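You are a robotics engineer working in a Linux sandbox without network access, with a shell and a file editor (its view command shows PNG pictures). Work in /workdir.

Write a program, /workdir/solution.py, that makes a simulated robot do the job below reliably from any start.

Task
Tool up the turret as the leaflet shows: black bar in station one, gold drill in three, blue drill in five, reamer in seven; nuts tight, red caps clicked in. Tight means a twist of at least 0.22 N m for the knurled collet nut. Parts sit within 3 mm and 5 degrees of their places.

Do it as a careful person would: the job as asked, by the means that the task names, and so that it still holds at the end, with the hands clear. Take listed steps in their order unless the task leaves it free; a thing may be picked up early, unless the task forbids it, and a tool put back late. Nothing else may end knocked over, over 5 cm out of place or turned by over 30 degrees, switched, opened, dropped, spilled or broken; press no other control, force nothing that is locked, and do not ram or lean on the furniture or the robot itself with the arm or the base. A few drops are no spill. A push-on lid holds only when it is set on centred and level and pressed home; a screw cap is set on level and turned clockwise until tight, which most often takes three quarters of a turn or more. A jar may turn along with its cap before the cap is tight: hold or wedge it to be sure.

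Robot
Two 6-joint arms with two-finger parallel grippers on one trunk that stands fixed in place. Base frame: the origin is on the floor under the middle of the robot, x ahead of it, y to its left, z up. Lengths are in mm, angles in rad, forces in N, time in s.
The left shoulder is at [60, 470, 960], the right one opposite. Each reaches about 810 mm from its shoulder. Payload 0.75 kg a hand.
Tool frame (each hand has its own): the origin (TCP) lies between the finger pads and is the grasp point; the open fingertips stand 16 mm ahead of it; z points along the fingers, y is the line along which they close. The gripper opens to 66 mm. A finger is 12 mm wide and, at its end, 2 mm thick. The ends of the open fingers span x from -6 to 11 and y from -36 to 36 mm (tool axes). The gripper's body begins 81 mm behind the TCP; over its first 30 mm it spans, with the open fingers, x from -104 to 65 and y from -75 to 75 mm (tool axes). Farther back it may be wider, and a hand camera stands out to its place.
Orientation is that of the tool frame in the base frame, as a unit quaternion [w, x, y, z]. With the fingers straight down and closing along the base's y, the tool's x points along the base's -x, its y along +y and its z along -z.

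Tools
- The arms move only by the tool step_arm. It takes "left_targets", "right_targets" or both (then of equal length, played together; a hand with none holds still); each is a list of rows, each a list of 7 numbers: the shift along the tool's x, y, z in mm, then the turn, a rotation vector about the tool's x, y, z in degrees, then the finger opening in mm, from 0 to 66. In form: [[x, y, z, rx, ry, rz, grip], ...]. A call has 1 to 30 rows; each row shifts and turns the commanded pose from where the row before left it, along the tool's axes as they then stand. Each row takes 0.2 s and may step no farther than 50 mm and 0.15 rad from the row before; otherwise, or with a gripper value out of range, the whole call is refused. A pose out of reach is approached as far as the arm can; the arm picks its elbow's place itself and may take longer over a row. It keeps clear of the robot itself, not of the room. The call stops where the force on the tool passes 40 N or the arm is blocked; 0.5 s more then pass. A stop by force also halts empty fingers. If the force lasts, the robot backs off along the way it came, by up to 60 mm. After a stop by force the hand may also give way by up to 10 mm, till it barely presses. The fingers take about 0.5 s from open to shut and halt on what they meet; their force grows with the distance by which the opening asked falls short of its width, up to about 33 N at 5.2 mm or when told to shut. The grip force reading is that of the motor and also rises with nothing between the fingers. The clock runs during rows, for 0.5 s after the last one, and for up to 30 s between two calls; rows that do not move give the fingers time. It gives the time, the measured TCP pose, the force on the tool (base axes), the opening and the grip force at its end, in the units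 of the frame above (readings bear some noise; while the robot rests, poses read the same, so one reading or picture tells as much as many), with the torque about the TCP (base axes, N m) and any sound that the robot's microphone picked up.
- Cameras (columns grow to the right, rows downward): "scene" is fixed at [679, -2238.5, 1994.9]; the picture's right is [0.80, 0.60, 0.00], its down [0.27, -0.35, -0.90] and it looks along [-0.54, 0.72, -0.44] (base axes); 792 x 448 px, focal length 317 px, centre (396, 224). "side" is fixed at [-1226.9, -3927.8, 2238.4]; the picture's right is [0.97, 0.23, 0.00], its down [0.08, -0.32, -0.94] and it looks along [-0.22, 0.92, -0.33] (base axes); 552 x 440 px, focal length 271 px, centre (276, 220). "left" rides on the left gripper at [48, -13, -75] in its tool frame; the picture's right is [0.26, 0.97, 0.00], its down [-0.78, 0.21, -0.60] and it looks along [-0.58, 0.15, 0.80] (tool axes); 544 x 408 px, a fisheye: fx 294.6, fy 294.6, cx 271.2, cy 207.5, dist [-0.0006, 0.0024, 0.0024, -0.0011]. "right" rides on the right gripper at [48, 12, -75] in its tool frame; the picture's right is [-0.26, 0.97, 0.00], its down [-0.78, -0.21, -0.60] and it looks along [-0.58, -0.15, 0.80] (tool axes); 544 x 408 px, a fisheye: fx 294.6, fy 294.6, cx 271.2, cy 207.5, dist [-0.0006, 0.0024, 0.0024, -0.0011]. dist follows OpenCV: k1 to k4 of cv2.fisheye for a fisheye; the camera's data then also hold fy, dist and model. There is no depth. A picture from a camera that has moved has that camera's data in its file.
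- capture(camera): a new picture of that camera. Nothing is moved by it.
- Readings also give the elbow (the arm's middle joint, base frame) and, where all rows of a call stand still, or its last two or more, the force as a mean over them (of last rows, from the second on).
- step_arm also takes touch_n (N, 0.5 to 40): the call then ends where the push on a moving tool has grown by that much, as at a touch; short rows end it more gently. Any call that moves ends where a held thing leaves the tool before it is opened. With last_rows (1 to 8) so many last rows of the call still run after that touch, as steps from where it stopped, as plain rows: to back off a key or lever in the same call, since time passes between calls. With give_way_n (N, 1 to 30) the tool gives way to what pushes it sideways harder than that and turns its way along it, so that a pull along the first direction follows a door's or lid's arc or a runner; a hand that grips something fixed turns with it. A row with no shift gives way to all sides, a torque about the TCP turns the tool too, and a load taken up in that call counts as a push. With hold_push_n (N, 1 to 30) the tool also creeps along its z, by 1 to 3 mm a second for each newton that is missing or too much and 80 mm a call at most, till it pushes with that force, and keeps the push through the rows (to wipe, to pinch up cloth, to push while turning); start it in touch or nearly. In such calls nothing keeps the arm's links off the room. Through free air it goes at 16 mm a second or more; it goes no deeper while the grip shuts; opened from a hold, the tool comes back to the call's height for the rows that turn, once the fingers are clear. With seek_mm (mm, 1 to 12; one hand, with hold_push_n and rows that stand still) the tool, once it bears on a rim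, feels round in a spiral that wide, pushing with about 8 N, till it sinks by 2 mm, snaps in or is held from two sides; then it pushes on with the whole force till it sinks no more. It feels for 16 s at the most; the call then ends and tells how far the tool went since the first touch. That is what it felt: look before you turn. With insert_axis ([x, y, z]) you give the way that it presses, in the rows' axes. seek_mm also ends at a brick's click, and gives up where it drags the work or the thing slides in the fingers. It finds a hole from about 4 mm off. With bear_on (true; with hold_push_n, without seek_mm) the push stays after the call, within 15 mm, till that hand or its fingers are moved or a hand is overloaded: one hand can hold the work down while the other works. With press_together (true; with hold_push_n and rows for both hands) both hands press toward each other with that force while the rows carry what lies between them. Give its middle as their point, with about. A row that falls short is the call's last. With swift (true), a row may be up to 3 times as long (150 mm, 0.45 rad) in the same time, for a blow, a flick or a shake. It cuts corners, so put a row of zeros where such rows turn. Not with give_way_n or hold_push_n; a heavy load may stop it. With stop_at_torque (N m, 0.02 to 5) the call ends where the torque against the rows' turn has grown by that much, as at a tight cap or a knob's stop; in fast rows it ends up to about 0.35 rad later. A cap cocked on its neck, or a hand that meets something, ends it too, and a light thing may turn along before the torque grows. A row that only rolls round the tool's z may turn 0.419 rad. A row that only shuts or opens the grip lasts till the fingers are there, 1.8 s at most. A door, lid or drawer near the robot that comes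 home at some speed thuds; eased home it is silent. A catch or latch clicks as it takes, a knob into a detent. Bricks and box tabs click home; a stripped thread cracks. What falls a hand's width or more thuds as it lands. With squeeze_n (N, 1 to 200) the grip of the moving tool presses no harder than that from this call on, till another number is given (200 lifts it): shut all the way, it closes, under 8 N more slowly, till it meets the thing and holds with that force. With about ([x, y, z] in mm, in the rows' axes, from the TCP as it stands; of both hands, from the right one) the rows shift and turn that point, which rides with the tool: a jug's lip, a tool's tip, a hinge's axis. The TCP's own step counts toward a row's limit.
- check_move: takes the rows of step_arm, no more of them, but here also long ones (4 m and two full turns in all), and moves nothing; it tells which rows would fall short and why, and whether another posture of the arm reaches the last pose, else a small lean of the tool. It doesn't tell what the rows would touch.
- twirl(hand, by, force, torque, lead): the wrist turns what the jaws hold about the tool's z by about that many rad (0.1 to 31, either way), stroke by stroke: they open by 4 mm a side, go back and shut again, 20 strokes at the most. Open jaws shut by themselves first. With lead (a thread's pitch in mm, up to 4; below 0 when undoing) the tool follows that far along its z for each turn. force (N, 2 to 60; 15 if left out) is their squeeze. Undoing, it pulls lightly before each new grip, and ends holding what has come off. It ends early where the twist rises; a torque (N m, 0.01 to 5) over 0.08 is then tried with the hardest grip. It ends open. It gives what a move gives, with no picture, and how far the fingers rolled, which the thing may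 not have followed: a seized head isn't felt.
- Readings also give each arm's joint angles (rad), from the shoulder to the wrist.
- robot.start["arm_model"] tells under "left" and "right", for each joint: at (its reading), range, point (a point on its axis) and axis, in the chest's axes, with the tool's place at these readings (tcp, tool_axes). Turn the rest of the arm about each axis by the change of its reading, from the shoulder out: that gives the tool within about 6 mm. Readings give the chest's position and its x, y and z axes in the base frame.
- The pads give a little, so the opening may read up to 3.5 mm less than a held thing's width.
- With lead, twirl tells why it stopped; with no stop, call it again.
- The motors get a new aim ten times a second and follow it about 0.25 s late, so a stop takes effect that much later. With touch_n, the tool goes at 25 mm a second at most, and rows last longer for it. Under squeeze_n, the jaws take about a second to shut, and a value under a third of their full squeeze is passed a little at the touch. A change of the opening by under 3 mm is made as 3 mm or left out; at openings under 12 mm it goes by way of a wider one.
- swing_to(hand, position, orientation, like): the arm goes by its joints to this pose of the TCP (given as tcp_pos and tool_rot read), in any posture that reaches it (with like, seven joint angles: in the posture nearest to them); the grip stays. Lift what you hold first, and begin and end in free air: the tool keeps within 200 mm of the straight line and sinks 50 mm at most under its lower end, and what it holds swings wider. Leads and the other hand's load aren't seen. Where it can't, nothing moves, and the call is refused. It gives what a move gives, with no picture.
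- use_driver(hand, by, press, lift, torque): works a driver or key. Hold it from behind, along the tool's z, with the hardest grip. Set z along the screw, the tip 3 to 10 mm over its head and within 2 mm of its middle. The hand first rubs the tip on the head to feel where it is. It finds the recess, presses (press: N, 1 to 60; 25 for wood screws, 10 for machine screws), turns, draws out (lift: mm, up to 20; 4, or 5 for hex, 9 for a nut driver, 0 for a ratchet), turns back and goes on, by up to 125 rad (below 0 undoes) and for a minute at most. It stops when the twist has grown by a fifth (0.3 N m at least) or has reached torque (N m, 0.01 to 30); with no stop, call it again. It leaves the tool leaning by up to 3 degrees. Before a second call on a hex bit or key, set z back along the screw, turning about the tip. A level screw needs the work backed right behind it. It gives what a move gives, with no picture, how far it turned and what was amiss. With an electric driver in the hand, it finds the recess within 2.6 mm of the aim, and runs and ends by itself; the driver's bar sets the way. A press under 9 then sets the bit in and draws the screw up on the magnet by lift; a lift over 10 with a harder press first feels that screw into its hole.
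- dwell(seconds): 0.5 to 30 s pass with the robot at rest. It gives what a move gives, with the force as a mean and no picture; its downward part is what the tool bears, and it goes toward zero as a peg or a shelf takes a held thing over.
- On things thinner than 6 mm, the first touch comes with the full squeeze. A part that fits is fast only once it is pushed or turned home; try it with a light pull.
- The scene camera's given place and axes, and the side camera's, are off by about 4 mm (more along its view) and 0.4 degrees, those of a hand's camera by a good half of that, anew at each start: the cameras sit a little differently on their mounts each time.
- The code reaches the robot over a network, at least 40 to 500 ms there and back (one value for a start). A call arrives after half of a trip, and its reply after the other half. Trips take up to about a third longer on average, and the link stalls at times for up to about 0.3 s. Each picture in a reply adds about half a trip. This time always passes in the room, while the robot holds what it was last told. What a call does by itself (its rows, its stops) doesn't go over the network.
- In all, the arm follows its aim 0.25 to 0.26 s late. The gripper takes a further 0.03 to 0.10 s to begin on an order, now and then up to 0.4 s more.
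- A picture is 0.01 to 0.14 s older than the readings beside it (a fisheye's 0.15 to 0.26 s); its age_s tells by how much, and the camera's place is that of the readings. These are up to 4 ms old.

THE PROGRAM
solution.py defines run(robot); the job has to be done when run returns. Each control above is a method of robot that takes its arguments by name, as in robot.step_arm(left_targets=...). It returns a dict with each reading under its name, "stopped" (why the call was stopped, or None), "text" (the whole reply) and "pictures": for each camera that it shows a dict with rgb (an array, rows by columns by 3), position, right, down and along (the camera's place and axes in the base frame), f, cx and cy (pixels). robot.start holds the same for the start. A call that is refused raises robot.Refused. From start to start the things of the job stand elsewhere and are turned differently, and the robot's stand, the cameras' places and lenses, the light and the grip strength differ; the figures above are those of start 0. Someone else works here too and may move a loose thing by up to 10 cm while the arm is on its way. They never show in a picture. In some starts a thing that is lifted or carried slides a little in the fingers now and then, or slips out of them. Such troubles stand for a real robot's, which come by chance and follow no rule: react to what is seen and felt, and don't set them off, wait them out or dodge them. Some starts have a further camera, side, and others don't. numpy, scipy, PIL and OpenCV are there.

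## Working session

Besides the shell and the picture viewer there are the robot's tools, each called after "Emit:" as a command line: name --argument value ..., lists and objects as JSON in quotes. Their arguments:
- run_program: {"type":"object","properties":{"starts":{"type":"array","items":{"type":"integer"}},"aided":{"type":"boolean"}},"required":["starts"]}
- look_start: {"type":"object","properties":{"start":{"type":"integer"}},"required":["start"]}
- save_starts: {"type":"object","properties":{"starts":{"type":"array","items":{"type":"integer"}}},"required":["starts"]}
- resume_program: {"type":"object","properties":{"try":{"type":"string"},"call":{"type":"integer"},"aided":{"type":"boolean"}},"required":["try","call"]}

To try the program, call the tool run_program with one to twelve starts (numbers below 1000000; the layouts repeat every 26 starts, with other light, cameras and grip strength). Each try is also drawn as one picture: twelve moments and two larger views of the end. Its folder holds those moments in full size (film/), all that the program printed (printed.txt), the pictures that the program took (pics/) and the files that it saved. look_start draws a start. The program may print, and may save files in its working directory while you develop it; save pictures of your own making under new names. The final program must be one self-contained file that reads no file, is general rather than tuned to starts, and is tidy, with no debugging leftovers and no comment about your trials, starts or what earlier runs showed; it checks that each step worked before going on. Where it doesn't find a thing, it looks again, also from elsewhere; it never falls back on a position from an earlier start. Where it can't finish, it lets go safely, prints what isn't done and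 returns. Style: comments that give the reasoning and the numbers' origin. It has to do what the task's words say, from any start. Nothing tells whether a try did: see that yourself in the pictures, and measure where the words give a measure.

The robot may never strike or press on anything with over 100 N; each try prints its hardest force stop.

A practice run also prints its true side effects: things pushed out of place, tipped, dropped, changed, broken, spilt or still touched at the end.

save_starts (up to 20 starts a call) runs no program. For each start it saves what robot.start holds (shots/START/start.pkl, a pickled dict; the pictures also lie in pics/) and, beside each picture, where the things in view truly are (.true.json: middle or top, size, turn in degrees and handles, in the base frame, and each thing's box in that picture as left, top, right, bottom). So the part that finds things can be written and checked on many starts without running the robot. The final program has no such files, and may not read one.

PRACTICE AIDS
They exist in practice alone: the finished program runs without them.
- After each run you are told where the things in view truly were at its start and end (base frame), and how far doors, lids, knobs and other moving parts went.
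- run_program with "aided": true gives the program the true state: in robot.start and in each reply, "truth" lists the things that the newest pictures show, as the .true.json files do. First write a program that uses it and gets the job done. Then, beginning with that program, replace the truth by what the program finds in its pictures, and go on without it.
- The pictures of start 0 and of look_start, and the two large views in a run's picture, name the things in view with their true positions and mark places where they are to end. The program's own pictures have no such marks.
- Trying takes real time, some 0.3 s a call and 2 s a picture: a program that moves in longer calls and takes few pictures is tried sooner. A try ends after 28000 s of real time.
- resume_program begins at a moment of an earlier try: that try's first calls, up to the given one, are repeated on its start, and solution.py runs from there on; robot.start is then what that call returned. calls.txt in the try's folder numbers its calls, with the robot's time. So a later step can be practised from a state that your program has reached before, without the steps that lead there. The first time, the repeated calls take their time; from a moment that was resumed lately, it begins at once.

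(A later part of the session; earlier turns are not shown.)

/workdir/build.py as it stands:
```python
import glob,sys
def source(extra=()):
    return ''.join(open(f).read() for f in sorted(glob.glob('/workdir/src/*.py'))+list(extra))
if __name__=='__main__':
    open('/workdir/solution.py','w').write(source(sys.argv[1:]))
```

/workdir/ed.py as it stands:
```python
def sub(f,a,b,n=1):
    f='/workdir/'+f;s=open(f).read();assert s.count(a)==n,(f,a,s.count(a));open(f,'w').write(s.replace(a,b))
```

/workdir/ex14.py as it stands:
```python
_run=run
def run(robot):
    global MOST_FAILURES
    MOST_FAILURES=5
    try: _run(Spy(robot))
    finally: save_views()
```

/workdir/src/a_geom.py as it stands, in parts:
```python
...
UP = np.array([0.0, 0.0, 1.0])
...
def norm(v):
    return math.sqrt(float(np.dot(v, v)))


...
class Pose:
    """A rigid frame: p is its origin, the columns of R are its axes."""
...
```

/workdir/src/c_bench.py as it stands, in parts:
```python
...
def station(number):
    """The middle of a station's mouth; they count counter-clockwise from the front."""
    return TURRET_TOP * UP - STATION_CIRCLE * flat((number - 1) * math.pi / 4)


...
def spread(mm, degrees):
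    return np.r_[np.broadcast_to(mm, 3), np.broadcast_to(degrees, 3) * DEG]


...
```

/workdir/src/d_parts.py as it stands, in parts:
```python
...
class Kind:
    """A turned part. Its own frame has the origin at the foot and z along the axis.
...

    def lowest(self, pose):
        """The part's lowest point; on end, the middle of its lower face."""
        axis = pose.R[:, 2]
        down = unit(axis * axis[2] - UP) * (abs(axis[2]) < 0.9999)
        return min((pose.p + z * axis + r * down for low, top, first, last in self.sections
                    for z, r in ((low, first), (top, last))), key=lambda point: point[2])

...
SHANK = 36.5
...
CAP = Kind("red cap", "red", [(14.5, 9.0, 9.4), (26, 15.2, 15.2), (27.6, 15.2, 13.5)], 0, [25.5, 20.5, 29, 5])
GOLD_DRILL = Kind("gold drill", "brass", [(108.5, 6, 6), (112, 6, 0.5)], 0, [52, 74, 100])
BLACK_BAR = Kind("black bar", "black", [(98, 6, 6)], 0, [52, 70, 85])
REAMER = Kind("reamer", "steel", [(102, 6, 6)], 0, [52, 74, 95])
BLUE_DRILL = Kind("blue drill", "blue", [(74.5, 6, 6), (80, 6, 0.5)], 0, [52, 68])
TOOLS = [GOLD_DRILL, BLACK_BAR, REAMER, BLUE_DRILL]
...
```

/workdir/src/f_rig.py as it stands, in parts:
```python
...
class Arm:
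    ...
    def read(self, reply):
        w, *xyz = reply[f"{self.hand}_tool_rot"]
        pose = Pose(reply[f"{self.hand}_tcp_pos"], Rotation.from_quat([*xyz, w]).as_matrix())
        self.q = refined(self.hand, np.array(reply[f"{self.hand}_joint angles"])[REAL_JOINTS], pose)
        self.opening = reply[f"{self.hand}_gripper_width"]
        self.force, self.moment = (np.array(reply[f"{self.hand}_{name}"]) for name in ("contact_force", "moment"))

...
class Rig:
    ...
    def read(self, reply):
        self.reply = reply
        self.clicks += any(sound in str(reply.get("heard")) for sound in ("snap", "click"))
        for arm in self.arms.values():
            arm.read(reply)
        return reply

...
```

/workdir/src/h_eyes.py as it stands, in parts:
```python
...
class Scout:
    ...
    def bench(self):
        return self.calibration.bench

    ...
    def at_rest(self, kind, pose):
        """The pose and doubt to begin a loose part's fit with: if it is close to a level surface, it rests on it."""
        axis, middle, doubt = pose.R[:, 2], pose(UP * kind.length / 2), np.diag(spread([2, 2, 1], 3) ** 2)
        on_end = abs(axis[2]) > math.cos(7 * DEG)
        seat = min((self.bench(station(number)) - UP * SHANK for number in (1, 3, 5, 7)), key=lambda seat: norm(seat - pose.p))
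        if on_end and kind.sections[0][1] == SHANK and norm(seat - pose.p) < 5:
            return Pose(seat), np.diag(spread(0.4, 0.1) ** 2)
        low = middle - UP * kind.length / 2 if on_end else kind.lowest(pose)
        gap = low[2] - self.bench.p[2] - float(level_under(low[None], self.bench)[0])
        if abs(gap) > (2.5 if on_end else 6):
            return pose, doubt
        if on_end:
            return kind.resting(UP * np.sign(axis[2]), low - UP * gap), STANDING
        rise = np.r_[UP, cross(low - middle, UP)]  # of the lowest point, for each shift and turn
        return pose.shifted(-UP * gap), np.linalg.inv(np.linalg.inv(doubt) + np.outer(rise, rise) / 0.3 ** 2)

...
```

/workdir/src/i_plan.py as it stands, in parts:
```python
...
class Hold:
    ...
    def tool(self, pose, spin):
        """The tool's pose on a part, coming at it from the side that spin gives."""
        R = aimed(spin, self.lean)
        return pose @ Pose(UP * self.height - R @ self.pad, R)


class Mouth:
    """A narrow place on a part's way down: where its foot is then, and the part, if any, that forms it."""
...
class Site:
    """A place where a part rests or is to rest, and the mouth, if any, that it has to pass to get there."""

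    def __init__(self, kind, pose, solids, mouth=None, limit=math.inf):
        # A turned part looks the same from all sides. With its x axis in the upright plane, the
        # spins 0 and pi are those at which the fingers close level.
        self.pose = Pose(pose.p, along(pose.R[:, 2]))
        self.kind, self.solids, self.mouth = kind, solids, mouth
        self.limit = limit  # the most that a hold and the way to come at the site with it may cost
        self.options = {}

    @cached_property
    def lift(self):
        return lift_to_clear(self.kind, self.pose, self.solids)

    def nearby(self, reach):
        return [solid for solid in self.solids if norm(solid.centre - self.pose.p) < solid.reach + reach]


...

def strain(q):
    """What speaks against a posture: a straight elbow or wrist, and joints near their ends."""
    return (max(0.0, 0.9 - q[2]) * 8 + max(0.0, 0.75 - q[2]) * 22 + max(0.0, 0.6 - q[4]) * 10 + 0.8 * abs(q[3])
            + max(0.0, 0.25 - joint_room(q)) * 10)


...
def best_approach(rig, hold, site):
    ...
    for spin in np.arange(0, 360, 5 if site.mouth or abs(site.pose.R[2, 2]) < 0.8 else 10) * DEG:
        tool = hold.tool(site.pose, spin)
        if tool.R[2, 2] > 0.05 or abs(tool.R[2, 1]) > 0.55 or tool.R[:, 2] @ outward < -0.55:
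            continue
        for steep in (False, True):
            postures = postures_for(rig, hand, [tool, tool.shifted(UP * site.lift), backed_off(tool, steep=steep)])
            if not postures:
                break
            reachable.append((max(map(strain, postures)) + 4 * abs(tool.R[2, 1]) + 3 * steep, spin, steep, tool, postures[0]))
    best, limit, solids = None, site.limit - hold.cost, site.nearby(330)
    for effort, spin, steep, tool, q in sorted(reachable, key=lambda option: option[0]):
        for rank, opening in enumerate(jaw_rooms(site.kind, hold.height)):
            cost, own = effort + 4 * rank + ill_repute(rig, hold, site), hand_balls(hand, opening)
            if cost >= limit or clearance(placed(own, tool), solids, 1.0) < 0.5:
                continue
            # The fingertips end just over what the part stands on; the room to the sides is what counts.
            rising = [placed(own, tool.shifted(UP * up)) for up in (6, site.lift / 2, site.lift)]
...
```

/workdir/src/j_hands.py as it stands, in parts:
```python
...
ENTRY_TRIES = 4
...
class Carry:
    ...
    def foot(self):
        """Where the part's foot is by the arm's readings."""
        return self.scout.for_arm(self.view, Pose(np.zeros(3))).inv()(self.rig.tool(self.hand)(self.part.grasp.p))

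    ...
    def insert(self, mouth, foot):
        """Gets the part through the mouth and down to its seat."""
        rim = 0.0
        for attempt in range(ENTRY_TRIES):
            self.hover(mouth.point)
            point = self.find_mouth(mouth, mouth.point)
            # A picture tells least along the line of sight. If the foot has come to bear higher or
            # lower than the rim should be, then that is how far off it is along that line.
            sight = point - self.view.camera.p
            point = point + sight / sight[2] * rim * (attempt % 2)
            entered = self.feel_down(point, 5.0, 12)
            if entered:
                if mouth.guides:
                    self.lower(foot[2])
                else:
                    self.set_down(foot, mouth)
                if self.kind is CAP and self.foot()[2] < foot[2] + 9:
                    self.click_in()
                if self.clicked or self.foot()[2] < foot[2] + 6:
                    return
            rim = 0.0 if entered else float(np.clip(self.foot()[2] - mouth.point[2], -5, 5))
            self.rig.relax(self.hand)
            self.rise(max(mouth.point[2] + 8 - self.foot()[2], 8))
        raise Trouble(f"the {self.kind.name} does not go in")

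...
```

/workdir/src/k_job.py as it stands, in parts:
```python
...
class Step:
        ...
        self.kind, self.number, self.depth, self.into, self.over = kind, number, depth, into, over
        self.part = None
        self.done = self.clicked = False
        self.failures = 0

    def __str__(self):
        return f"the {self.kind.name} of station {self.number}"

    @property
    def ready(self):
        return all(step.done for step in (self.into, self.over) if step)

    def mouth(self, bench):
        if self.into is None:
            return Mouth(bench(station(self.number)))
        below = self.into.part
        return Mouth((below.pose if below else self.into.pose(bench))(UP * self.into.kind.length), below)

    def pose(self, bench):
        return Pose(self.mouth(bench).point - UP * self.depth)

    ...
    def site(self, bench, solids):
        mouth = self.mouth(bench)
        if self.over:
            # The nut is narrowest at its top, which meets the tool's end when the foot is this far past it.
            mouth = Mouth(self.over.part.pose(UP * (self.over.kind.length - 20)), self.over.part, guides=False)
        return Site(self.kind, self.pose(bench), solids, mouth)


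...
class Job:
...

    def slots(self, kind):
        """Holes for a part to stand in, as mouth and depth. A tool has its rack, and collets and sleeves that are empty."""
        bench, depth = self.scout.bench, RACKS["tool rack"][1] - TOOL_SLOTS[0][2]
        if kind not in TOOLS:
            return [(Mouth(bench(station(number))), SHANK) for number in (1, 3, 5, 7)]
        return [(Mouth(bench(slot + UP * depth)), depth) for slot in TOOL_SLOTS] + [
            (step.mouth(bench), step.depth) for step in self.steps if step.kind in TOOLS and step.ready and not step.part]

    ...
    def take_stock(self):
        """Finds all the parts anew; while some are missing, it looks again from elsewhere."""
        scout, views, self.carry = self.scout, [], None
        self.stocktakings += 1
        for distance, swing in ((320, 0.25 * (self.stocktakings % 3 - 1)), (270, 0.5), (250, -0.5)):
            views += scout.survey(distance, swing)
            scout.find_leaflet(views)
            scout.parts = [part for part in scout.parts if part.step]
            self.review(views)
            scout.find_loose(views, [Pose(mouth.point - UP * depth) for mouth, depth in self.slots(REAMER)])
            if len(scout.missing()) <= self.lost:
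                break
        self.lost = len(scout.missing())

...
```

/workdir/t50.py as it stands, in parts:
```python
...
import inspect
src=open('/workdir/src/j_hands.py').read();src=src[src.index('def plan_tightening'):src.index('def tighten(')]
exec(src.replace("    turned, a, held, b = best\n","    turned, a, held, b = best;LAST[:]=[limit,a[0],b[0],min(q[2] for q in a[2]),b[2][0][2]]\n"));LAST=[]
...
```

```bash
cd /workdir; ulimit -v 3000000; cat > e1.py <<'EOF'
from ed import sub
sub('src/d_parts.py','''GOLD_DRILL = Kind("gold drill", "brass", [(108.5, 6, 6), (112, 6, 0.5)], 0, [52, 74, 100])
BLACK_BAR = Kind("black bar", "black", [(98, 6, 6)], 0, [52, 70, 85])
REAMER = Kind("reamer", "steel", [(102, 6, 6)], 0, [52, 74, 95])
BLUE_DRILL = Kind("blue drill", "blue", [(74.5, 6, 6), (80, 6, 0.5)], 0, [52, 68])''','''GOLD_DRILL = Kind("gold drill", "brass", [(108.5, 5.8, 5.8), (112, 5.8, 0.5)], 0, [52, 74, 100])
BLACK_BAR = Kind("black bar", "black", [(98, 5.8, 5.8)], 0, [52, 70, 85])
REAMER = Kind("reamer", "steel", [(102, 5.8, 5.8)], 0, [52, 74, 95])
BLUE_DRILL = Kind("blue drill", "blue", [(74.5, 5.8, 5.8), (80, 5.8, 0.5)], 0, [52, 68])''')
sub('src/h_eyes.py','''        seat = min((self.bench(station(number)) - UP * SHANK for number in (1, 3, 5, 7)), key=lambda seat: norm(seat - pose.p))
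''','''        if on_end and not kind.stands:
            # It can only be in a hole, and that keeps it upright.
            return Pose(middle - UP * kind.length / 2), np.diag(spread([0.8, 0.8, 0.5], 0.5) ** 2)
        seat = min((self.bench(station(number)) - UP * SHANK for number in (1, 3, 5, 7)), key=lambda seat: norm(seat - pose.p))
''')
sub('src/j_hands.py','''        rim = 0.0
        for attempt in range(ENTRY_TRIES):''','''        # A stout part that binds when it is half way in slides home by its weight once it is let go.
        slides = self.kind.stands and self.kind is not CAP and mouth.guides
        rim, near_enough = 0.0, (mouth.point[2] - foot[2]) / 2 if slides else 6.0
        for attempt in range(ENTRY_TRIES):''')
sub('src/j_hands.py','''self.foot()[2] < foot[2] + 6:''','''self.foot()[2] < foot[2] + near_enough:''')
sub('src/d_parts.py','''    def lowest(self, pose):''','''    @cached_property
    def mass(self):
        """Roughly, in kg, as if it were solid steel."""
        return 7.85e-6 * math.pi * sum((top - low) * ((first + last) / 2) ** 2 for low, top, first, last in self.sections)

    def lowest(self, pose):''')
sub('src/i_plan.py','''def strain(q):
    """What speaks against a posture: a straight elbow or wrist, and joints near their ends."""
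    return (max(0.0, 0.9 - q[2]) * 8 + max(0.0, 0.75 - q[2]) * 22 + max(0.0, 0.6 - q[4]) * 10 + 0.8 * abs(q[3])
''','''def strain(q, load=0.0):
    """What speaks against a posture: a straight elbow (more so with a load, in kg) or wrist, and joints near their ends."""
    return (max(0.0, 0.9 - q[2]) * 8 + max(0.0, 0.75 - q[2]) * (22 + 120 * load) + max(0.0, 0.6 - q[4]) * 10 + 0.8 * abs(q[3])
''')
sub('src/i_plan.py','''            reachable.append((max(map(strain, postures)) + 4 * abs(tool.R[2, 1]) + 3 * steep, spin, steep, tool, postures[0]))''','''            effort = max(strain(q, site.kind.mass) for q in postures) + 4 * abs(tool.R[2, 1]) + 3 * steep
            reachable.append((effort, spin, steep, tool, postures[0]))''')
sub('src/k_job.py','''        if kind not in TOOLS:
            return [(Mouth(bench(station(number))), SHANK) for number in (1, 3, 5, 7)]
''','')
sub('src/k_job.py','''    def slots(self, kind):
        """Holes for a part to stand in, as mouth and depth. A tool has its rack, and collets and sleeves that are empty."""''','''    @property
    def slots(self):
        """Holes for a tool to stand in, as mouth and depth: its rack's, and collets and sleeves that are empty."""''')
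import re
s=open('src/k_job.py').read();s=re.sub(r'self\.slots\([A-Za-z.]+\)','self.slots',s);open('src/k_job.py','w').write(s)
EOF
python3 e1.py; grep -n "slots" src/*.py | cut -c1-170;  (timeout 550 python3 dry.py runs/057_start147/state_5.pkl 3 0 1 2 4 5 6 7 8 9 > /tmp/d1.txt 2>&1 &  timeout 550 python3 dry.py 10 11 12 14 15 16 17 18 19 20 21 22 23 24 25 > /tmp/d2.txt 2>&1; wait); cat /tmp/d1.txt /tmp/d2.txt | cut -c1-330
```

```text
src/g_find.py:262:def find_tools(wanted, slots, views, solids):
src/g_find.py:263:    """The fits of those tools that stand in one of the slots."""
src/g_find.py:265:    for pose in slots:
src/h_eyes.py:164:    def find_loose(self, views, slots):
src/h_eyes.py:165:        """Finds the parts that are missing from the list; slots are the poses that tools may stand in."""
src/h_eyes.py:168:        for fit in find_tools([kind for kind in self.missing() if kind in TOOLS], slots, views, self.solids()):
src/i_plan.py:216:def standing_rests(kind, bench, solids, slots):
src/i_plan.py:219:        sites = [Site(kind, Pose(mouth.point - UP * depth), solids, mouth) for mouth, depth in slots]
src/i_plan.py:238:def first_leg(rig, source, target, slots, limit=math.inf):
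src/i_plan.py:253:    standing = standing_rests(kind, bench, source.solids, slots)
src/j_hands.py:182:    def put_away(self, slots):
src/j_hands.py:189:        for sites in (standing_rests(self.kind, bench, solids, slots), lying_rests(self.kind, bench, solids)):
src/k_job.py:76:    def slots(self):
src/k_job.py:120:            scout.find_loose(views, [Pose(mouth.point - UP * depth) for mouth, depth in self.slots])
src/k_job.py:130:            way = first_leg(self.rig, self.source(part), site, self.slots, best[0] if best else math.inf)
src/k_job.py:144:        for site in standing_rests(part.kind, bench, source.solids + built * part.kind.stands, self.slots):
src/k_job.py:181:            self.carry.put_away(self.slots)
src/k_job.py:273:                    self.carry.put_away(self.slots)
runs/057_start147/state_5.pkl [499. -74.] 13s   colh3:r50h74/7+1
3 [545.  20.] 35s   borh5:l50h67/0+6^  reds5:r30/0+0 l50/1+6^  reds1:v r50/9+1
0 [445. -80.] 15s 
1 [445.  20.] 17s 
2 [ 495. -130.] 29s   redc2:r30/0+0 DRAG(coln 1,137>-119,137 by blud)/0+0 r30/0+0
4 [445. -80.] 21s 
5 [495.  20.] 39s   redc8:v r20/9+0 r30/0+0  borh5:l40/0+4^  blud5:r50/1+4^
6 [445.  20.] 17s 
7 [495.  70.] 65s   redc4:r30/5+8  sprc3:r40/1+1 DRAG(sprc 137,-174>200,-237 by gold)/1+1 r40/3+1  rear7:r30/0+0 l50/1+5 DRAG(reds 152,-53>212,50 by gold)/1+1 [aside gold l30/0+0 ] r70/1+6
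8 [445. 120.] 29s   borh5:[aside reds l30/2+0 ] l20/0+0
9 [495.  20.] 18s   redc2:r50/1+5 DRAG(reds 165,-58>203,-202 by blud)/1+1 l30/0+0  borh5:l40/0+4^  reds5:r50/2+5^  blud5:r50/1+4^
10 [495.  20.] 49s   rear7:r30/0+0 l40/0+2 DRAG(reds 142,32>142,92 by blud)/0+0 r50/1+2  gold3:[aside blud r30/0+0 ] r30/0+0  borh5:l40/1+4^  blud5:r50/1+4^
11 [445.  20.] 10s   redc4:r40/7+1
12 [495. -80.] 13s 
14 [495. -80.] 31s 
15 [445. 120.] 24s 
16 [445. -30.] 11s   borh5:l40/1+4^
17 [495. -80.] 18s 
18 [495.  20.] 18s   borh5:l40/0+4^  blud5:r50/1+4^
19 [495. -30.] 21s   coln3:[aside borh l30/0+0 ] l50/8+4 RUN:r180  borh5:r40/1+3^
20 [495. -30.] 11s   borh5:r40/1+3^
21 [445.  20.] 19s 
22 [495. -30.] 47s   borh5:l50h67/0+6^
23 [495. -30.] 20s   borh5:r40/3+3^
24 [495.  20.] 51s   coln7:[aside borh v l40h67/4+0 ] l30/0+0 RUN:l240  borh5:l40/0+4^  reds5:r40/1+8  blud5:r50/1+4^
25 [495. -30.] 12s   sprc7:v r40/6+0  borh5:r40/0+3^
```

```bash
cd /workdir; python3 build.py state.py xlog.py ex14.py; python3 -c "import ast;ast.parse(open('solution.py').read())"; df -h /workdir | tail -1; du -sh runs
```

```text
/dev/vda        252G  5.6G   76G   7% /
4.0G	runs
```

Emit:
run_program --starts '[156,157,158,159,161,165,166,175,176,178,180,181]' --aided true

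```text
start 156: the program ran to its end; ended at 1687 s after 1167 calls; force stops 0; side effects: none; picture: runs/058_start156/film.png
truly, at the start (base frame, mm): boring holder middle [600.0, 212.0, 775.0], turned -49.0 degrees; reducing sleeve middle [688.0, -347.0, 759.0], turned 176.0 degrees; boring holder middle [310.0, 165.0, 775.0], turned 46.0 degrees; reducing sleeve middle [286.0, -203.0, 759.0], turned -85.0 degrees; collet holder middle [322.0, 278.0, 778.0], turned 54.0 degrees; spring collet middle [284.0, -406.0, 759.0], turned -131.0 degrees; collet holder middle [572.0, 109.0, 785.0], turned 149.0 degrees; spring collet middle [279.0, -319.0, 759.0], turned -157.0 degrees; twist drill middle [505.0, -272.0, 801.0], turned -90.0 degrees; boring bar middle [505.0, -327.0, 794.0], turned -90.0 degrees; reamer middle [505.0, -382.0, 796.0], turned -90.0 degrees; short spot drill middle [505.0, -437.0, 785.0], turned -90.0 degrees; knurled collet nut middle [279.0, -115.0, 753.0], turned 59.0 degrees; knurled collet nut middle [276.0, -12.0, 753.0], turned 45.0 degrees; blanking cap middle [590.0, -180.0, 754.0], turned -126.0 degrees; blanking cap middle [572.0, -239.0, 754.0], turned 8.0 degrees
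truly, at the end (base frame, mm): boring holder middle [362.0, -80.0, 801.0], turned -65.0 degrees; reducing sleeve middle [529.0, -80.0, 827.0], turned -176.0 degrees; boring holder middle [528.0, -80.0, 801.0], turned 4.0 degrees; reducing sleeve middle [363.0, -79.0, 827.0], turned -65.0 degrees; collet holder middle [445.0, -163.0, 804.0], turned -60.0 degrees; collet holder middle [445.0, 3.0, 804.0], turned 163.0 degrees; spring collet middle [445.0, 3.0, 835.0], turned 13.0 degrees; twist drill middle [445.0, -163.0, 872.0], turned 124.0 degrees; boring bar middle [363.0, -79.0, 855.0], turned -32.0 degrees; reamer middle [445.0, 3.0, 867.0], turned -153.0 degrees; short spot drill middle [529.0, -80.0, 846.0], turned 87.0 degrees; knurled collet nut middle [445.0, -163.0, 845.0], turned 67.0 degrees; knurled collet nut middle [445.0, 3.0, 845.0], turned 115.0 degrees; blanking cap middle [504.0, -138.0, 802.0], turned -118.0 degrees; blanking cap middle [386.0, -139.0, 802.0], turned -49.0 degrees; blanking cap middle [386.0, -21.0, 802.0], turned 49.0 degrees
The turret is tooled up.

start 157: the program ran to its end; ended at 1919 s after 1163 calls; force stops 0; side effects: none; picture: runs/058_start157/film.png
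truly, at the start (base frame, mm): boring holder middle [335.0, 404.0, 775.0], turned 148.0 degrees; reducing sleeve middle [320.0, 158.0, 759.0], turned 31.0 degrees; boring holder middle [554.0, 149.0, 775.0], turned 95.0 degrees; reducing sleeve middle [618.0, -342.0, 759.0], turned -47.0 degrees; collet holder middle [321.0, 204.0, 763.0], turned -90.0 degrees; spring collet middle [628.0, -267.0, 759.0], turned -46.0 degrees; collet holder middle [644.0, 341.0, 778.0], turned -71.0 degrees; spring collet middle [274.0, -158.0, 759.0], turned 151.0 degrees; twist drill middle [505.0, -173.0, 801.0], turned -90.0 degrees; knurled collet nut middle [536.0, 411.0, 753.0], turned -13.0 degrees; knurled collet nut middle [296.0, 297.0, 753.0], turned 178.0 degrees; blanking cap middle [340.0, -363.0, 762.0], turned -127.0 degrees; blanking cap middle [444.0, -133.0, 754.0], turned 153.0 degrees; blanking cap middle [271.0, -214.0, 754.0], turned 0.0 degrees; blanking cap middle [567.0, -230.0, 754.0], turned 27.0 degrees
truly, at the end (base frame, mm): boring holder middle [528.0, 20.0, 801.0], turned -7.0 degrees; reducing sleeve middle [528.0, 19.0, 827.0], turned -101.0 degrees; boring holder middle [362.0, 20.0, 801.0], turned 73.0 degrees; reducing sleeve middle [362.0, 21.0, 827.0], turned -15.0 degrees; collet holder middle [445.0, -63.0, 804.0], turned 146.0 degrees; collet holder middle [445.0, 103.0, 804.0], turned -111.0 degrees; spring collet middle [446.0, 102.0, 835.0], turned 9.0 degrees; twist drill middle [445.0, -63.0, 872.0], turned -67.0 degrees; boring bar middle [363.0, 21.0, 855.0], turned 44.0 degrees; reamer middle [446.0, 102.0, 867.0], turned -140.0 degrees; short spot drill middle [528.0, 19.0, 846.0], turned 179.0 degrees; knurled collet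 nut middle [445.0, 103.0, 845.0], turned 137.0 degrees; knurled collet nut middle [445.0, -63.0, 845.0], turned 65.0 degrees; blanking cap middle [504.0, -39.0, 802.0], turned 122.0 degrees; blanking cap middle [504.0, 79.0, 802.0], turned 174.0 degrees; blanking cap middle [386.0, -39.0, 802.0], turned -123.0 degrees
At the collet holder of station 3: a collet holder has been moved.
The turret is tooled up.

start 158: the program ran to its end; ended at 2206 s after 1214 calls; force stops 2, the hardest at 40 N; side effects: collet holder on the floor; picture: runs/058_start158/film.png
truly, at the start (base frame, mm): boring holder middle [509.0, 272.0, 775.0], turned 137.0 degrees; reducing sleeve middle [382.0, -34.0, 759.0], turned -36.0 degrees; boring holder middle [332.0, 98.0, 775.0], turned -17.0 degrees; reducing sleeve middle [640.0, -283.0, 759.0], turned 115.0 degrees; collet holder middle [425.0, 275.0, 778.0], turned 110.0 degrees; spring collet middle [371.0, -624.0, 759.0], turned 98.0 degrees; collet holder middle [640.0, 41.0, 778.0], turned 20.0 degrees; spring collet middle [321.0, -215.0, 759.0], turned -5.0 degrees; twist drill middle [555.0, -322.0, 801.0], turned -90.0 degrees; boring bar middle [555.0, -377.0, 794.0], turned -90.0 degrees; knurled collet nut middle [324.0, -129.0, 753.0], turned -42.0 degrees; knurled collet nut middle [496.0, 7.0, 753.0], turned 62.0 degrees; blanking cap middle [452.0, -599.0, 754.0], turned 71.0 degrees; blanking cap middle [373.0, -226.0, 754.0], turned -40.0 degrees; blanking cap middle [623.0, -396.0, 754.0], turned 7.0 degrees; blanking cap middle [319.0, -511.0, 754.0], turned -50.0 degrees
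truly, at the end (base frame, mm): boring holder middle [412.0, -129.0, 801.0], turned -166.0 degrees; reducing sleeve middle [578.0, -130.0, 827.0], turned 22.0 degrees; boring holder middle [578.0, -130.0, 801.0], turned -42.0 degrees; reducing sleeve middle [412.0, -129.0, 827.0], turned 153.0 degrees; collet holder middle [495.0, -47.0, 804.0], turned -69.0 degrees; collet holder middle [188.0, 221.0, 23.0], turned -18.0 degrees; spring collet middle [321.0, -215.0, 759.0], turned -5.0 degrees; twist drill middle [555.0, -322.0, 801.0], turned -90.0 degrees; boring bar middle [412.0, -129.0, 855.0], turned -37.0 degrees; reamer middle [495.0, -46.0, 867.0], turned -70.0 degrees; short spot drill middle [578.0, -130.0, 846.0], turned 51.0 degrees; knurled collet nut middle [495.0, -47.0, 845.0], turned 134.0 degrees; knurled collet nut middle [379.0, 7.0, 753.0], turned 104.0 degrees; blanking cap middle [436.0, -189.0, 802.0], turned 139.0 degrees; blanking cap middle [436.0, -71.0, 802.0], turned 131.0 degrees; blanking cap middle [554.0, -188.0, 802.0], turned -51.0 degrees
At the collet holder of station 3: a collet holder has been moved.
At the collet holder of station 3: there is no way to fetch it.
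At the collet holder of station 3: there is no way to fetch it.
At the collet holder of station 3: there is no way to fetch it.
At the collet holder of station 3: there is no way to fetch it.
Not done: the collet holder of station 3; the spring collet of station 3; the gold drill of station 3; the collet nut of station 3.

start 159: the program ran to its end; ended at 2724 s after 1845 calls; force stops 10, the hardest at 40 N; side effects: none; picture: runs/058_start159/film.png
truly, at the start (base frame, mm): boring holder middle [440.0, 299.0, 775.0], turned 180.0 degrees; reducing sleeve middle [735.0, -190.0, 759.0], turned -180.0 degrees; boring holder middle [378.0, 109.0, 775.0], turned 173.0 degrees; reducing sleeve middle [482.0, -414.0, 759.0], turned -146.0 degrees; collet holder middle [363.0, 344.0, 778.0], turned -130.0 degrees; spring collet middle [755.0, -350.0, 759.0], turned 109.0 degrees; collet holder middle [660.0, 129.0, 778.0], turned -146.0 degrees; spring collet middle [628.0, -424.0, 759.0], turned -170.0 degrees; knurled collet nut middle [564.0, 439.0, 753.0], turned 29.0 degrees; knurled collet nut middle [453.0, 175.0, 753.0], turned 19.0 degrees; blanking cap middle [392.0, -34.0, 754.0], turned -164.0 degrees; blanking cap middle [383.0, -262.0, 754.0], turned -64.0 degrees; blanking cap middle [387.0, -170.0, 754.0], turned -80.0 degrees; blanking cap middle [418.0, -95.0, 754.0], turned 11.0 degrees
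truly, at the end (base frame, mm): boring holder middle [462.0, 20.0, 801.0], turned -113.0 degrees; reducing sleeve middle [461.0, 20.0, 827.0], turned 165.0 degrees; boring holder middle [628.0, 20.0, 801.0], turned -67.0 degrees; reducing sleeve middle [628.0, 20.0, 827.0], turned -48.0 degrees; collet holder middle [545.0, 103.0, 804.0], turned -66.0 degrees; collet holder middle [545.0, -63.0, 804.0], turned 8.0 degrees; twist drill middle [545.0, -63.0, 872.0], turned 90.0 degrees; boring bar middle [461.0, 20.0, 855.0], turned -34.0 degrees; reamer middle [545.0, 102.0, 867.0], turned -87.0 degrees; short spot drill middle [628.0, 20.0, 846.0], turned 92.0 degrees; knurled collet nut middle [545.0, -63.0, 845.0], turned 126.0 degrees; knurled collet nut middle [545.0, 103.0, 845.0], turned 54.0 degrees; blanking cap middle [604.0, 79.0, 802.0], turned 177.0 degrees; blanking cap middle [604.0, -39.0, 802.0], turned 152.0 degrees; blanking cap middle [486.0, -39.0, 802.0], turned 125.0 degrees; blanking cap middle [486.0, 79.0, 802.0], turned 90.0 degrees
At the collet holder of station 3: the collet holder does not come up.
Putting down the collet holder: the collet holder does not come up.
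Putting down the collet holder: the collet holder does not come up.
Putting down the collet holder: the collet holder does not come up.
At the collet holder of station 3: the collet holder is not where it was.
At the red cap of station 4: there is no way to fetch it.
At the boring holder of station 5: the left arm cannot follow a straight line there.
The turret is tooled up.

start 161: the program ran to its end; ended at 1987 s after 1352 calls; force stops 0; side effects: none; picture: runs/058_start161/film.png
truly, at the start (base frame, mm): boring holder middle [723.0, 285.0, 775.0], turned -117.0 degrees; reducing sleeve middle [335.0, 65.0, 759.0], turned -153.0 degrees; boring holder middle [372.0, 406.0, 775.0], turned 56.0 degrees; reducing sleeve middle [624.0, -130.0, 759.0], turned -112.0 degrees; collet holder middle [545.0, 376.0, 778.0], turned -31.0 degrees; spring collet middle [510.0, -208.0, 759.0], turned 59.0 degrees; collet holder middle [572.0, 159.0, 778.0], turned 113.0 degrees; spring collet middle [745.0, -263.0, 759.0], turned 124.0 degrees; twist drill middle [555.0, -173.0, 801.0], turned -90.0 degrees; boring bar middle [555.0, -227.0, 794.0], turned -90.0 degrees; reamer middle [555.0, -282.0, 796.0], turned -90.0 degrees; knurled collet nut middle [375.0, 148.0, 753.0], turned 26.0 degrees; knurled collet nut middle [343.0, 287.0, 753.0], turned 116.0 degrees; blanking cap middle [636.0, -287.0, 754.0], turned -25.0 degrees; blanking cap middle [333.0, -434.0, 754.0], turned 115.0 degrees; blanking cap middle [349.0, -105.0, 754.0], turned 37.0 degrees
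truly, at the end (base frame, mm): boring holder middle [412.0, 20.0, 801.0], turned -102.0 degrees; reducing sleeve middle [578.0, 20.0, 827.0], turned 135.0 degrees; boring holder middle [578.0, 20.0, 801.0], turned 170.0 degrees; reducing sleeve middle [412.0, 20.0, 827.0], turned -59.0 degrees; collet holder middle [495.0, -63.0, 804.0], turned 72.0 degrees; collet holder middle [495.0, 103.0, 804.0], turned -126.0 degrees; twist drill middle [495.0, -63.0, 872.0], turned -123.0 degrees; boring bar middle [413.0, 21.0, 855.0], turned -141.0 degrees; reamer middle [494.0, 103.0, 867.0], turned 16.0 degrees; short spot drill middle [578.0, 20.0, 846.0], turned -167.0 degrees; knurled collet nut middle [495.0, -63.0, 845.0], turned 106.0 degrees; knurled collet nut middle [495.0, 103.0, 845.0], turned 17.0 degrees; blanking cap middle [554.0, 79.0, 802.0], turned 173.0 degrees; blanking cap middle [554.0, -39.0, 802.0], turned 25.0 degrees; blanking cap middle [436.0, -39.0, 802.0], turned -66.0 degrees; blanking cap middle [436.0, 79.0, 802.0], turned -74.0 degrees
At the reducing sleeve of station 1: a reducing sleeve has been moved.
The turret is tooled up.

start 165: the program ran to its end; ended at 2287 s after 1336 calls; force stops 0; side effects: none; picture: runs/058_start165/film.png
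truly, at the start (base frame, mm): boring holder middle [553.0, 416.0, 775.0], turned -24.0 degrees; reducing sleeve middle [660.0, -38.0, 759.0], turned 12.0 degrees; boring holder middle [392.0, 181.0, 775.0], turned -90.0 degrees; reducing sleeve middle [717.0, -305.0, 759.0], turned -53.0 degrees; collet holder middle [386.0, 272.0, 778.0], turned 90.0 degrees; spring collet middle [451.0, -414.0, 759.0], turned 55.0 degrees; spring collet middle [494.0, -346.0, 759.0], turned -51.0 degrees; twist drill middle [555.0, -172.0, 801.0], turned -90.0 degrees; boring bar middle [555.0, -227.0, 794.0], turned -90.0 degrees; reamer middle [555.0, -282.0, 796.0], turned -90.0 degrees; short spot drill middle [555.0, -337.0, 785.0], turned -90.0 degrees; knurled collet nut middle [330.0, 386.0, 753.0], turned 171.0 degrees; knurled collet nut middle [658.0, 243.0, 753.0], turned 10.0 degrees; blanking cap middle [323.0, -217.0, 754.0], turned 116.0 degrees; blanking cap middle [354.0, -79.0, 754.0], turned -130.0 degrees; blanking cap middle [370.0, -475.0, 754.0], turned 179.0 degrees
truly, at the end (base frame, mm): boring holder middle [412.0, 20.0, 801.0], turned 66.0 degrees; reducing sleeve middle [412.0, 21.0, 827.0], turned -31.0 degrees; boring holder middle [578.0, 20.0, 801.0], turned 37.0 degrees; reducing sleeve middle [578.0, 20.0, 827.0], turned -58.0 degrees; collet holder middle [495.0, 103.0, 804.0], turned -135.0 degrees; spring collet middle [495.0, 103.0, 835.0], turned 21.0 degrees; collet holder middle [495.0, -63.0, 804.0], turned -111.0 degrees; twist drill middle [495.0, -63.0, 872.0], turned 105.0 degrees; boring bar middle [412.0, 21.0, 855.0], turned -133.0 degrees; reamer middle [495.0, 103.0, 867.0], turned -84.0 degrees; short spot drill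 middle [578.0, 20.0, 846.0], turned -163.0 degrees; knurled collet nut middle [495.0, 103.0, 845.0], turned -95.0 degrees; knurled collet nut middle [495.0, -63.0, 845.0], turned 17.0 degrees; blanking cap middle [554.0, -38.0, 802.0], turned -100.0 degrees; blanking cap middle [436.0, 79.0, 802.0], turned 27.0 degrees; blanking cap middle [436.0, -39.0, 802.0], turned -148.0 degrees
The turret is tooled up.

start 166: the program ran to its end; ended at 2057 s after 1378 calls; force stops 0; side effects: none; picture: runs/058_start166/film.png
truly, at the start (base frame, mm): boring holder middle [478.0, 536.0, 763.0], turned -145.0 degrees; boring holder middle [642.0, 184.0, 775.0], turned 87.0 degrees; reducing sleeve middle [743.0, -326.0, 759.0], turned -24.0 degrees; collet holder middle [723.0, 287.0, 778.0], turned -113.0 degrees; spring collet middle [454.0, -115.0, 759.0], turned 116.0 degrees; collet holder middle [539.0, 409.0, 778.0], turned -95.0 degrees; twist drill middle [555.0, -173.0, 801.0], turned -90.0 degrees; boring bar middle [555.0, -227.0, 794.0], turned -90.0 degrees; knurled collet nut middle [388.0, 299.0, 753.0], turned 67.0 degrees; knurled collet nut middle [725.0, 362.0, 753.0], turned -148.0 degrees; blanking cap middle [348.0, -97.0, 754.0], turned 77.0 degrees; blanking cap middle [406.0, -442.0, 754.0], turned 137.0 degrees; blanking cap middle [565.0, -429.0, 754.0], turned 91.0 degrees
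truly, at the end (base frame, mm): boring holder middle [412.0, 20.0, 801.0], turned -151.0 degrees; reducing sleeve middle [579.0, 20.0, 827.0], turned -32.0 degrees; boring holder middle [578.0, 20.0, 801.0], turned 124.0 degrees; reducing sleeve middle [412.0, 20.0, 827.0], turned -62.0 degrees; collet holder middle [495.0, -63.0, 804.0], turned -43.0 degrees; spring collet middle [495.0, 103.0, 835.0], turned 131.0 degrees; collet holder middle [495.0, 103.0, 804.0], turned 116.0 degrees; twist drill middle [495.0, -63.0, 872.0], turned -39.0 degrees; boring bar middle [412.0, 20.0, 855.0], turned -141.0 degrees; reamer middle [495.0, 103.0, 867.0], turned -80.0 degrees; short spot drill middle [579.0, 20.0, 846.0], turned -146.0 degrees; knurled collet nut middle [495.0, 103.0, 845.0], turned -135.0 degrees; knurled collet nut middle [495.0, -63.0, 845.0], turned -74.0 degrees; blanking cap middle [436.0, -39.0, 802.0], turned 76.0 degrees; blanking cap middle [436.0, 79.0, 802.0], turned -146.0 degrees; blanking cap middle [554.0, -39.0, 802.0], turned 52.0 degrees
At the red cap of station 4: a red cap has been moved.
The turret is tooled up.

start 175: the program ran to its end; ended at 2785 s after 1402 calls; force stops 1, the hardest at 40 N; side effects: none; picture: runs/058_start175/film.png
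truly, at the start (base frame, mm): boring holder middle [651.0, 228.0, 775.0], turned 82.0 degrees; reducing sleeve middle [344.0, 58.0, 759.0], turned -10.0 degrees; boring holder middle [564.0, 364.0, 775.0], turned 95.0 degrees; reducing sleeve middle [594.0, -463.0, 759.0], turned -122.0 degrees; collet holder middle [386.0, 347.0, 778.0], turned -13.0 degrees; spring collet middle [592.0, -166.0, 759.0], turned -123.0 degrees; collet holder middle [364.0, 246.0, 778.0], turned -26.0 degrees; spring collet middle [348.0, -191.0, 759.0], turned 178.0 degrees; twist drill middle [555.0, -223.0, 801.0], turned -90.0 degrees; reamer middle [555.0, -332.0, 796.0], turned -90.0 degrees; knurled collet nut middle [325.0, 169.0, 753.0], turned 170.0 degrees; knurled collet nut middle [732.0, 214.0, 753.0], turned -146.0 degrees; blanking cap middle [312.0, -300.0, 754.0], turned 46.0 degrees; blanking cap middle [333.0, -104.0, 754.0], turned -25.0 degrees; blanking cap middle [353.0, -11.0, 754.0], turned -95.0 degrees; blanking cap middle [386.0, -159.0, 754.0], turned 24.0 degrees
truly, at the end (base frame, mm): boring holder middle [578.0, -30.0, 801.0], turned -100.0 degrees; reducing sleeve middle [412.0, -30.0, 827.0], turned -120.0 degrees; boring holder middle [412.0, -30.0, 801.0], turned -35.0 degrees; reducing sleeve middle [578.0, -30.0, 827.0], turned -10.0 degrees; collet holder middle [495.0, -113.0, 804.0], turned -122.0 degrees; collet holder middle [495.0, 53.0, 804.0], turned -143.0 degrees; spring collet middle [496.0, 53.0, 835.0], turned 37.0 degrees; twist drill middle [494.0, -113.0, 872.0], turned 102.0 degrees; boring bar middle [412.0, -30.0, 855.0], turned -62.0 degrees; reamer middle [496.0, 53.0, 867.0], turned -36.0 degrees; short spot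 drill middle [579.0, -29.0, 846.0], turned -166.0 degrees; knurled collet nut middle [495.0, 53.0, 845.0], turned 45.0 degrees; knurled collet nut middle [495.0, -113.0, 845.0], turned -15.0 degrees; blanking cap middle [554.0, -89.0, 802.0], turned -83.0 degrees; blanking cap middle [436.0, -89.0, 802.0], turned 94.0 degrees; blanking cap middle [554.0, 29.0, 802.0], turned -144.0 degrees
At the red cap of station 8: the red cap is not where it was.
The turret is tooled up.

start 176: the program ran to its end; ended at 2149 s after 1471 calls; force stops 9, the hardest at 40 N; side effects: none; picture: runs/058_start176/film.png
truly, at the start (base frame, mm): boring holder middle [315.0, 137.0, 775.0], turned -122.0 degrees; reducing sleeve middle [633.0, -314.0, 759.0], turned 168.0 degrees; boring holder middle [348.0, 228.0, 775.0], turned -92.0 degrees; reducing sleeve middle [625.0, -373.0, 759.0], turned -16.0 degrees; collet holder middle [427.0, 332.0, 778.0], turned 43.0 degrees; spring collet middle [502.0, -175.0, 759.0], turned 127.0 degrees; collet holder middle [601.0, 104.0, 778.0], turned 75.0 degrees; spring collet middle [499.0, -262.0, 759.0], turned -44.0 degrees; twist drill middle [555.0, -223.0, 801.0], turned -90.0 degrees; boring bar middle [555.0, -277.0, 794.0], turned -90.0 degrees; reamer middle [555.0, -332.0, 796.0], turned -90.0 degrees; knurled collet nut middle [422.0, 139.0, 753.0], turned -61.0 degrees; knurled collet nut middle [335.0, -42.0, 753.0], turned -135.0 degrees; blanking cap middle [345.0, 33.0, 754.0], turned -51.0 degrees; blanking cap middle [329.0, -404.0, 754.0], turned 122.0 degrees; blanking cap middle [317.0, -200.0, 754.0], turned -176.0 degrees
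truly, at the end (base frame, mm): boring holder middle [578.0, -30.0, 801.0], turned -138.0 degrees; reducing sleeve middle [412.0, -30.0, 827.0], turned -157.0 degrees; boring holder middle [412.0, -30.0, 801.0], turned 114.0 degrees; reducing sleeve middle [579.0, -30.0, 827.0], turned -51.0 degrees; collet holder middle [495.0, 53.0, 804.0], turned -160.0 degrees; collet holder middle [495.0, -113.0, 804.0], turned -14.0 degrees; twist drill middle [495.0, -112.0, 872.0], turned 109.0 degrees; boring bar middle [412.0, -29.0, 855.0], turned 23.0 degrees; reamer middle [495.0, 52.0, 867.0], turned 173.0 degrees; short spot drill middle [579.0, -29.0, 846.0], turned -159.0 degrees; knurled collet nut middle [495.0, 53.0, 845.0], turned 166.0 degrees; knurled collet nut middle [495.0, -113.0, 845.0], turned 70.0 degrees; blanking cap middle [554.0, 29.0, 802.0], turned -119.0 degrees; blanking cap middle [436.0, -89.0, 802.0], turned 66.0 degrees; blanking cap middle [436.0, 29.0, 802.0], turned -58.0 degrees; blanking cap middle [554.0, -89.0, 802.0], turned -56.0 degrees
At the collet holder of station 7: a collet holder has been moved.
At the collet holder of station 3: the left arm was stopped in row 7 (left hand): the force on the tool passed its limit at 40 N (the readings are from after the stop); the commanded pose is now the measured one.
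At the collet nut of station 7: the left arm was stopped in row 1 (left hand): the held thing left the tool; the commanded pose is now the measured one.
The turret is tooled up.

start 178: the program ran to its end; ended at 2170 s after 1325 calls; force stops 0; side effects: none; picture: runs/058_start178/film.png
truly, at the start (base frame, mm): boring holder middle [469.0, 421.0, 775.0], turned -70.0 degrees; reducing sleeve middle [414.0, 131.0, 759.0], turned -83.0 degrees; boring holder middle [396.0, 343.0, 775.0], turned -14.0 degrees; reducing sleeve middle [457.0, -494.0, 759.0], turned -36.0 degrees; collet holder middle [331.0, 98.0, 778.0], turned 36.0 degrees; spring collet middle [308.0, -389.0, 759.0], turned 100.0 degrees; collet holder middle [630.0, 52.0, 778.0], turned -32.0 degrees; spring collet middle [344.0, -146.0, 759.0], turned 116.0 degrees; twist drill middle [555.0, -223.0, 801.0], turned -90.0 degrees; boring bar middle [555.0, -277.0, 794.0], turned -90.0 degrees; reamer middle [555.0, -332.0, 796.0], turned -90.0 degrees; knurled collet nut middle [348.0, 176.0, 753.0], turned 168.0 degrees; knurled collet nut middle [641.0, 128.0, 753.0], turned 40.0 degrees; blanking cap middle [507.0, -176.0, 754.0], turned -61.0 degrees; blanking cap middle [320.0, -509.0, 754.0], turned -128.0 degrees; blanking cap middle [598.0, -448.0, 754.0], turned 50.0 degrees
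truly, at the end (base frame, mm): boring holder middle [412.0, -30.0, 801.0], turned -60.0 degrees; reducing sleeve middle [413.0, -29.0, 827.0], turned 151.0 degrees; boring holder middle [578.0, -30.0, 801.0], turned 119.0 degrees; reducing sleeve middle [579.0, -30.0, 827.0], turned -151.0 degrees; collet holder middle [495.0, 53.0, 804.0], turned 37.0 degrees; collet holder middle [495.0, -113.0, 804.0], turned -172.0 degrees; twist drill middle [494.0, -114.0, 872.0], turned 129.0 degrees; boring bar middle [413.0, -29.0, 855.0], turned -74.0 degrees; reamer middle [495.0, 54.0, 867.0], turned -7.0 degrees; short spot drill middle [579.0, -30.0, 846.0], turned -169.0 degrees; knurled collet nut middle [495.0, 53.0, 845.0], turned 136.0 degrees; knurled collet nut middle [495.0, -113.0, 845.0], turned -83.0 degrees; blanking cap middle [436.0, 29.0, 802.0], turned -110.0 degrees; blanking cap middle [554.0, -89.0, 802.0], turned 172.0 degrees; blanking cap middle [554.0, 29.0, 802.0], turned 18.0 degrees; blanking cap middle [436.0, -89.0, 802.0], turned 24.0 degrees
At the red cap of station 8: a red cap has been moved.
The turret is tooled up.

start 180: the program ran to its end; ended at 2474 s after 1386 calls; force stops 3, the hardest at 40 N; side effects: collet on the floor; picture: runs/058_start180/film.png
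truly, at the start (base frame, mm): boring holder middle [705.0, 177.0, 781.0], turned 121.0 degrees; reducing sleeve middle [675.0, -166.0, 759.0], turned -111.0 degrees; boring holder middle [632.0, 97.0, 775.0], turned 17.0 degrees; reducing sleeve middle [646.0, -280.0, 759.0], turned 169.0 degrees; collet holder middle [343.0, 89.0, 778.0], turned -142.0 degrees; spring collet middle [324.0, -107.0, 759.0], turned -25.0 degrees; collet holder middle [629.0, 365.0, 778.0], turned 9.0 degrees; spring collet middle [317.0, -333.0, 759.0], turned -170.0 degrees; twist drill middle [555.0, -173.0, 801.0], turned -90.0 degrees; boring bar middle [555.0, -227.0, 794.0], turned -90.0 degrees; reamer middle [555.0, -282.0, 796.0], turned -90.0 degrees; short spot drill middle [555.0, -338.0, 785.0], turned -90.0 degrees; knurled collet nut middle [381.0, 198.0, 753.0], turned 78.0 degrees; knurled collet nut middle [379.0, 367.0, 753.0], turned -134.0 degrees; blanking cap middle [325.0, 9.0, 754.0], turned -60.0 degrees; blanking cap middle [553.0, -424.0, 754.0], turned -7.0 degrees
truly, at the end (base frame, mm): boring holder middle [412.0, 20.0, 801.0], turned 171.0 degrees; reducing sleeve middle [578.0, 20.0, 827.0], turned -130.0 degrees; boring holder middle [578.0, 20.0, 801.0], turned 50.0 degrees; reducing sleeve middle [413.0, 20.0, 827.0], turned -153.0 degrees; collet holder middle [495.0, -63.0, 804.0], turned -162.0 degrees; spring collet middle [495.0, 103.0, 835.0], turned 82.0 degrees; collet holder middle [495.0, 103.0, 804.0], turned 58.0 degrees; spring collet middle [-338.0, -1613.0, 11.0], turned -24.0 degrees; twist drill middle [555.0, -173.0, 801.0], turned -90.0 degrees; boring bar middle [413.0, 20.0, 855.0], turned -31.0 degrees; reamer middle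 [494.0, 103.0, 867.0], turned -27.0 degrees; short spot drill middle [578.0, 21.0, 846.0], turned -164.0 degrees; knurled collet nut middle [495.0, 103.0, 845.0], turned -105.0 degrees; blanking cap middle [554.0, 79.0, 802.0], turned -136.0 degrees; blanking cap middle [554.0, -39.0, 802.0], turned -80.0 degrees; blanking cap middle [436.0, 79.0, 802.0], turned -51.0 degrees
At the spring collet of station 3: the right arm cannot follow a straight line there.
At the spring collet of station 3: the right arm was stopped in row 4 (right hand): the held thing left the tool; the commanded pose is now the measured one.
At the spring collet of station 3: there is no way to fetch it.
At the spring collet of station 3: there is no way to fetch it.
At the boring holder of station 1: the boring holder does not come up.
At the spring collet of station 3: there is no way to fetch it.
Not done: the spring collet of station 3; the gold drill of station 3; the collet nut of station 3.

start 181: the program ran to its end; ended at 2499 s after 1561 calls; force stops 0; side effects: none; picture: runs/058_start181/film.png
truly, at the start (base frame, mm): boring holder middle [627.0, 104.0, 775.0], turned -104.0 degrees; reducing sleeve middle [349.0, -170.0, 759.0], turned 105.0 degrees; boring holder middle [325.0, -59.0, 775.0], turned 108.0 degrees; reducing sleeve middle [356.0, 22.0, 759.0], turned -64.0 degrees; collet holder middle [672.0, 244.0, 778.0], turned -105.0 degrees; knurled collet nut middle [397.0, 125.0, 753.0], turned -101.0 degrees; knurled collet nut middle [325.0, 82.0, 753.0], turned -88.0 degrees; blanking cap middle [321.0, -393.0, 754.0], turned -75.0 degrees; blanking cap middle [723.0, -371.0, 754.0], turned 131.0 degrees; blanking cap middle [309.0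, -292.0, 754.0], turned -87.0 degrees; blanking cap middle [446.0, -499.0, 754.0], turned 104.0 degrees
truly, at the end (base frame, mm): boring holder middle [667.0, -36.0, 763.0], turned -175.0 degrees; reducing sleeve middle [578.0, -30.0, 827.0], turned -120.0 degrees; boring holder middle [578.0, -30.0, 801.0], turned -175.0 degrees; reducing sleeve middle [356.0, 22.0, 759.0], turned -64.0 degrees; collet holder middle [495.0, 53.0, 804.0], turned 17.0 degrees; collet holder middle [495.0, -113.0, 804.0], turned 135.0 degrees; twist drill middle [495.0, -112.0, 872.0], turned -15.0 degrees; boring bar middle [555.0, -277.0, 794.0], turned -90.0 degrees; reamer middle [495.0, 53.0, 867.0], turned 6.0 degrees; short spot drill middle [578.0, -30.0, 846.0], turned -168.0 degrees; knurled collet nut middle [495.0, -113.0, 845.0], turned 7.0 degrees; knurled collet nut middle [495.0, 53.0, 845.0], turned 75.0 degrees; blanking cap middle [554.0, 29.0, 802.0], turned 56.0 degrees; blanking cap middle [436.0, 29.0, 802.0], turned -173.0 degrees; blanking cap middle [554.0, -89.0, 802.0], turned 50.0 degrees; blanking cap middle [436.0, -89.0, 802.0], turned 114.0 degrees
At the red cap of station 4: a red cap has been moved.
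At the collet nut of station 7: the left arm was stopped in row 4 (left hand): the held thing left the tool; the commanded pose is now the measured one.
At the boring holder of station 1: the left arm was stopped in row 6 (left hand): the held thing left the tool; the commanded pose is now the measured one.
At the boring holder of station 1: the left arm was stopped in row 10 (left hand): the held thing left the tool; the commanded pose is now the measured one.
At the boring holder of station 1: there is no way to fetch it.
At the boring holder of station 1: there is no way to fetch it.
At the boring holder of station 1: there is no way to fetch it.
Not done: the boring holder of station 1; the reducing sleeve of station 1; the black bar of station 1.
```

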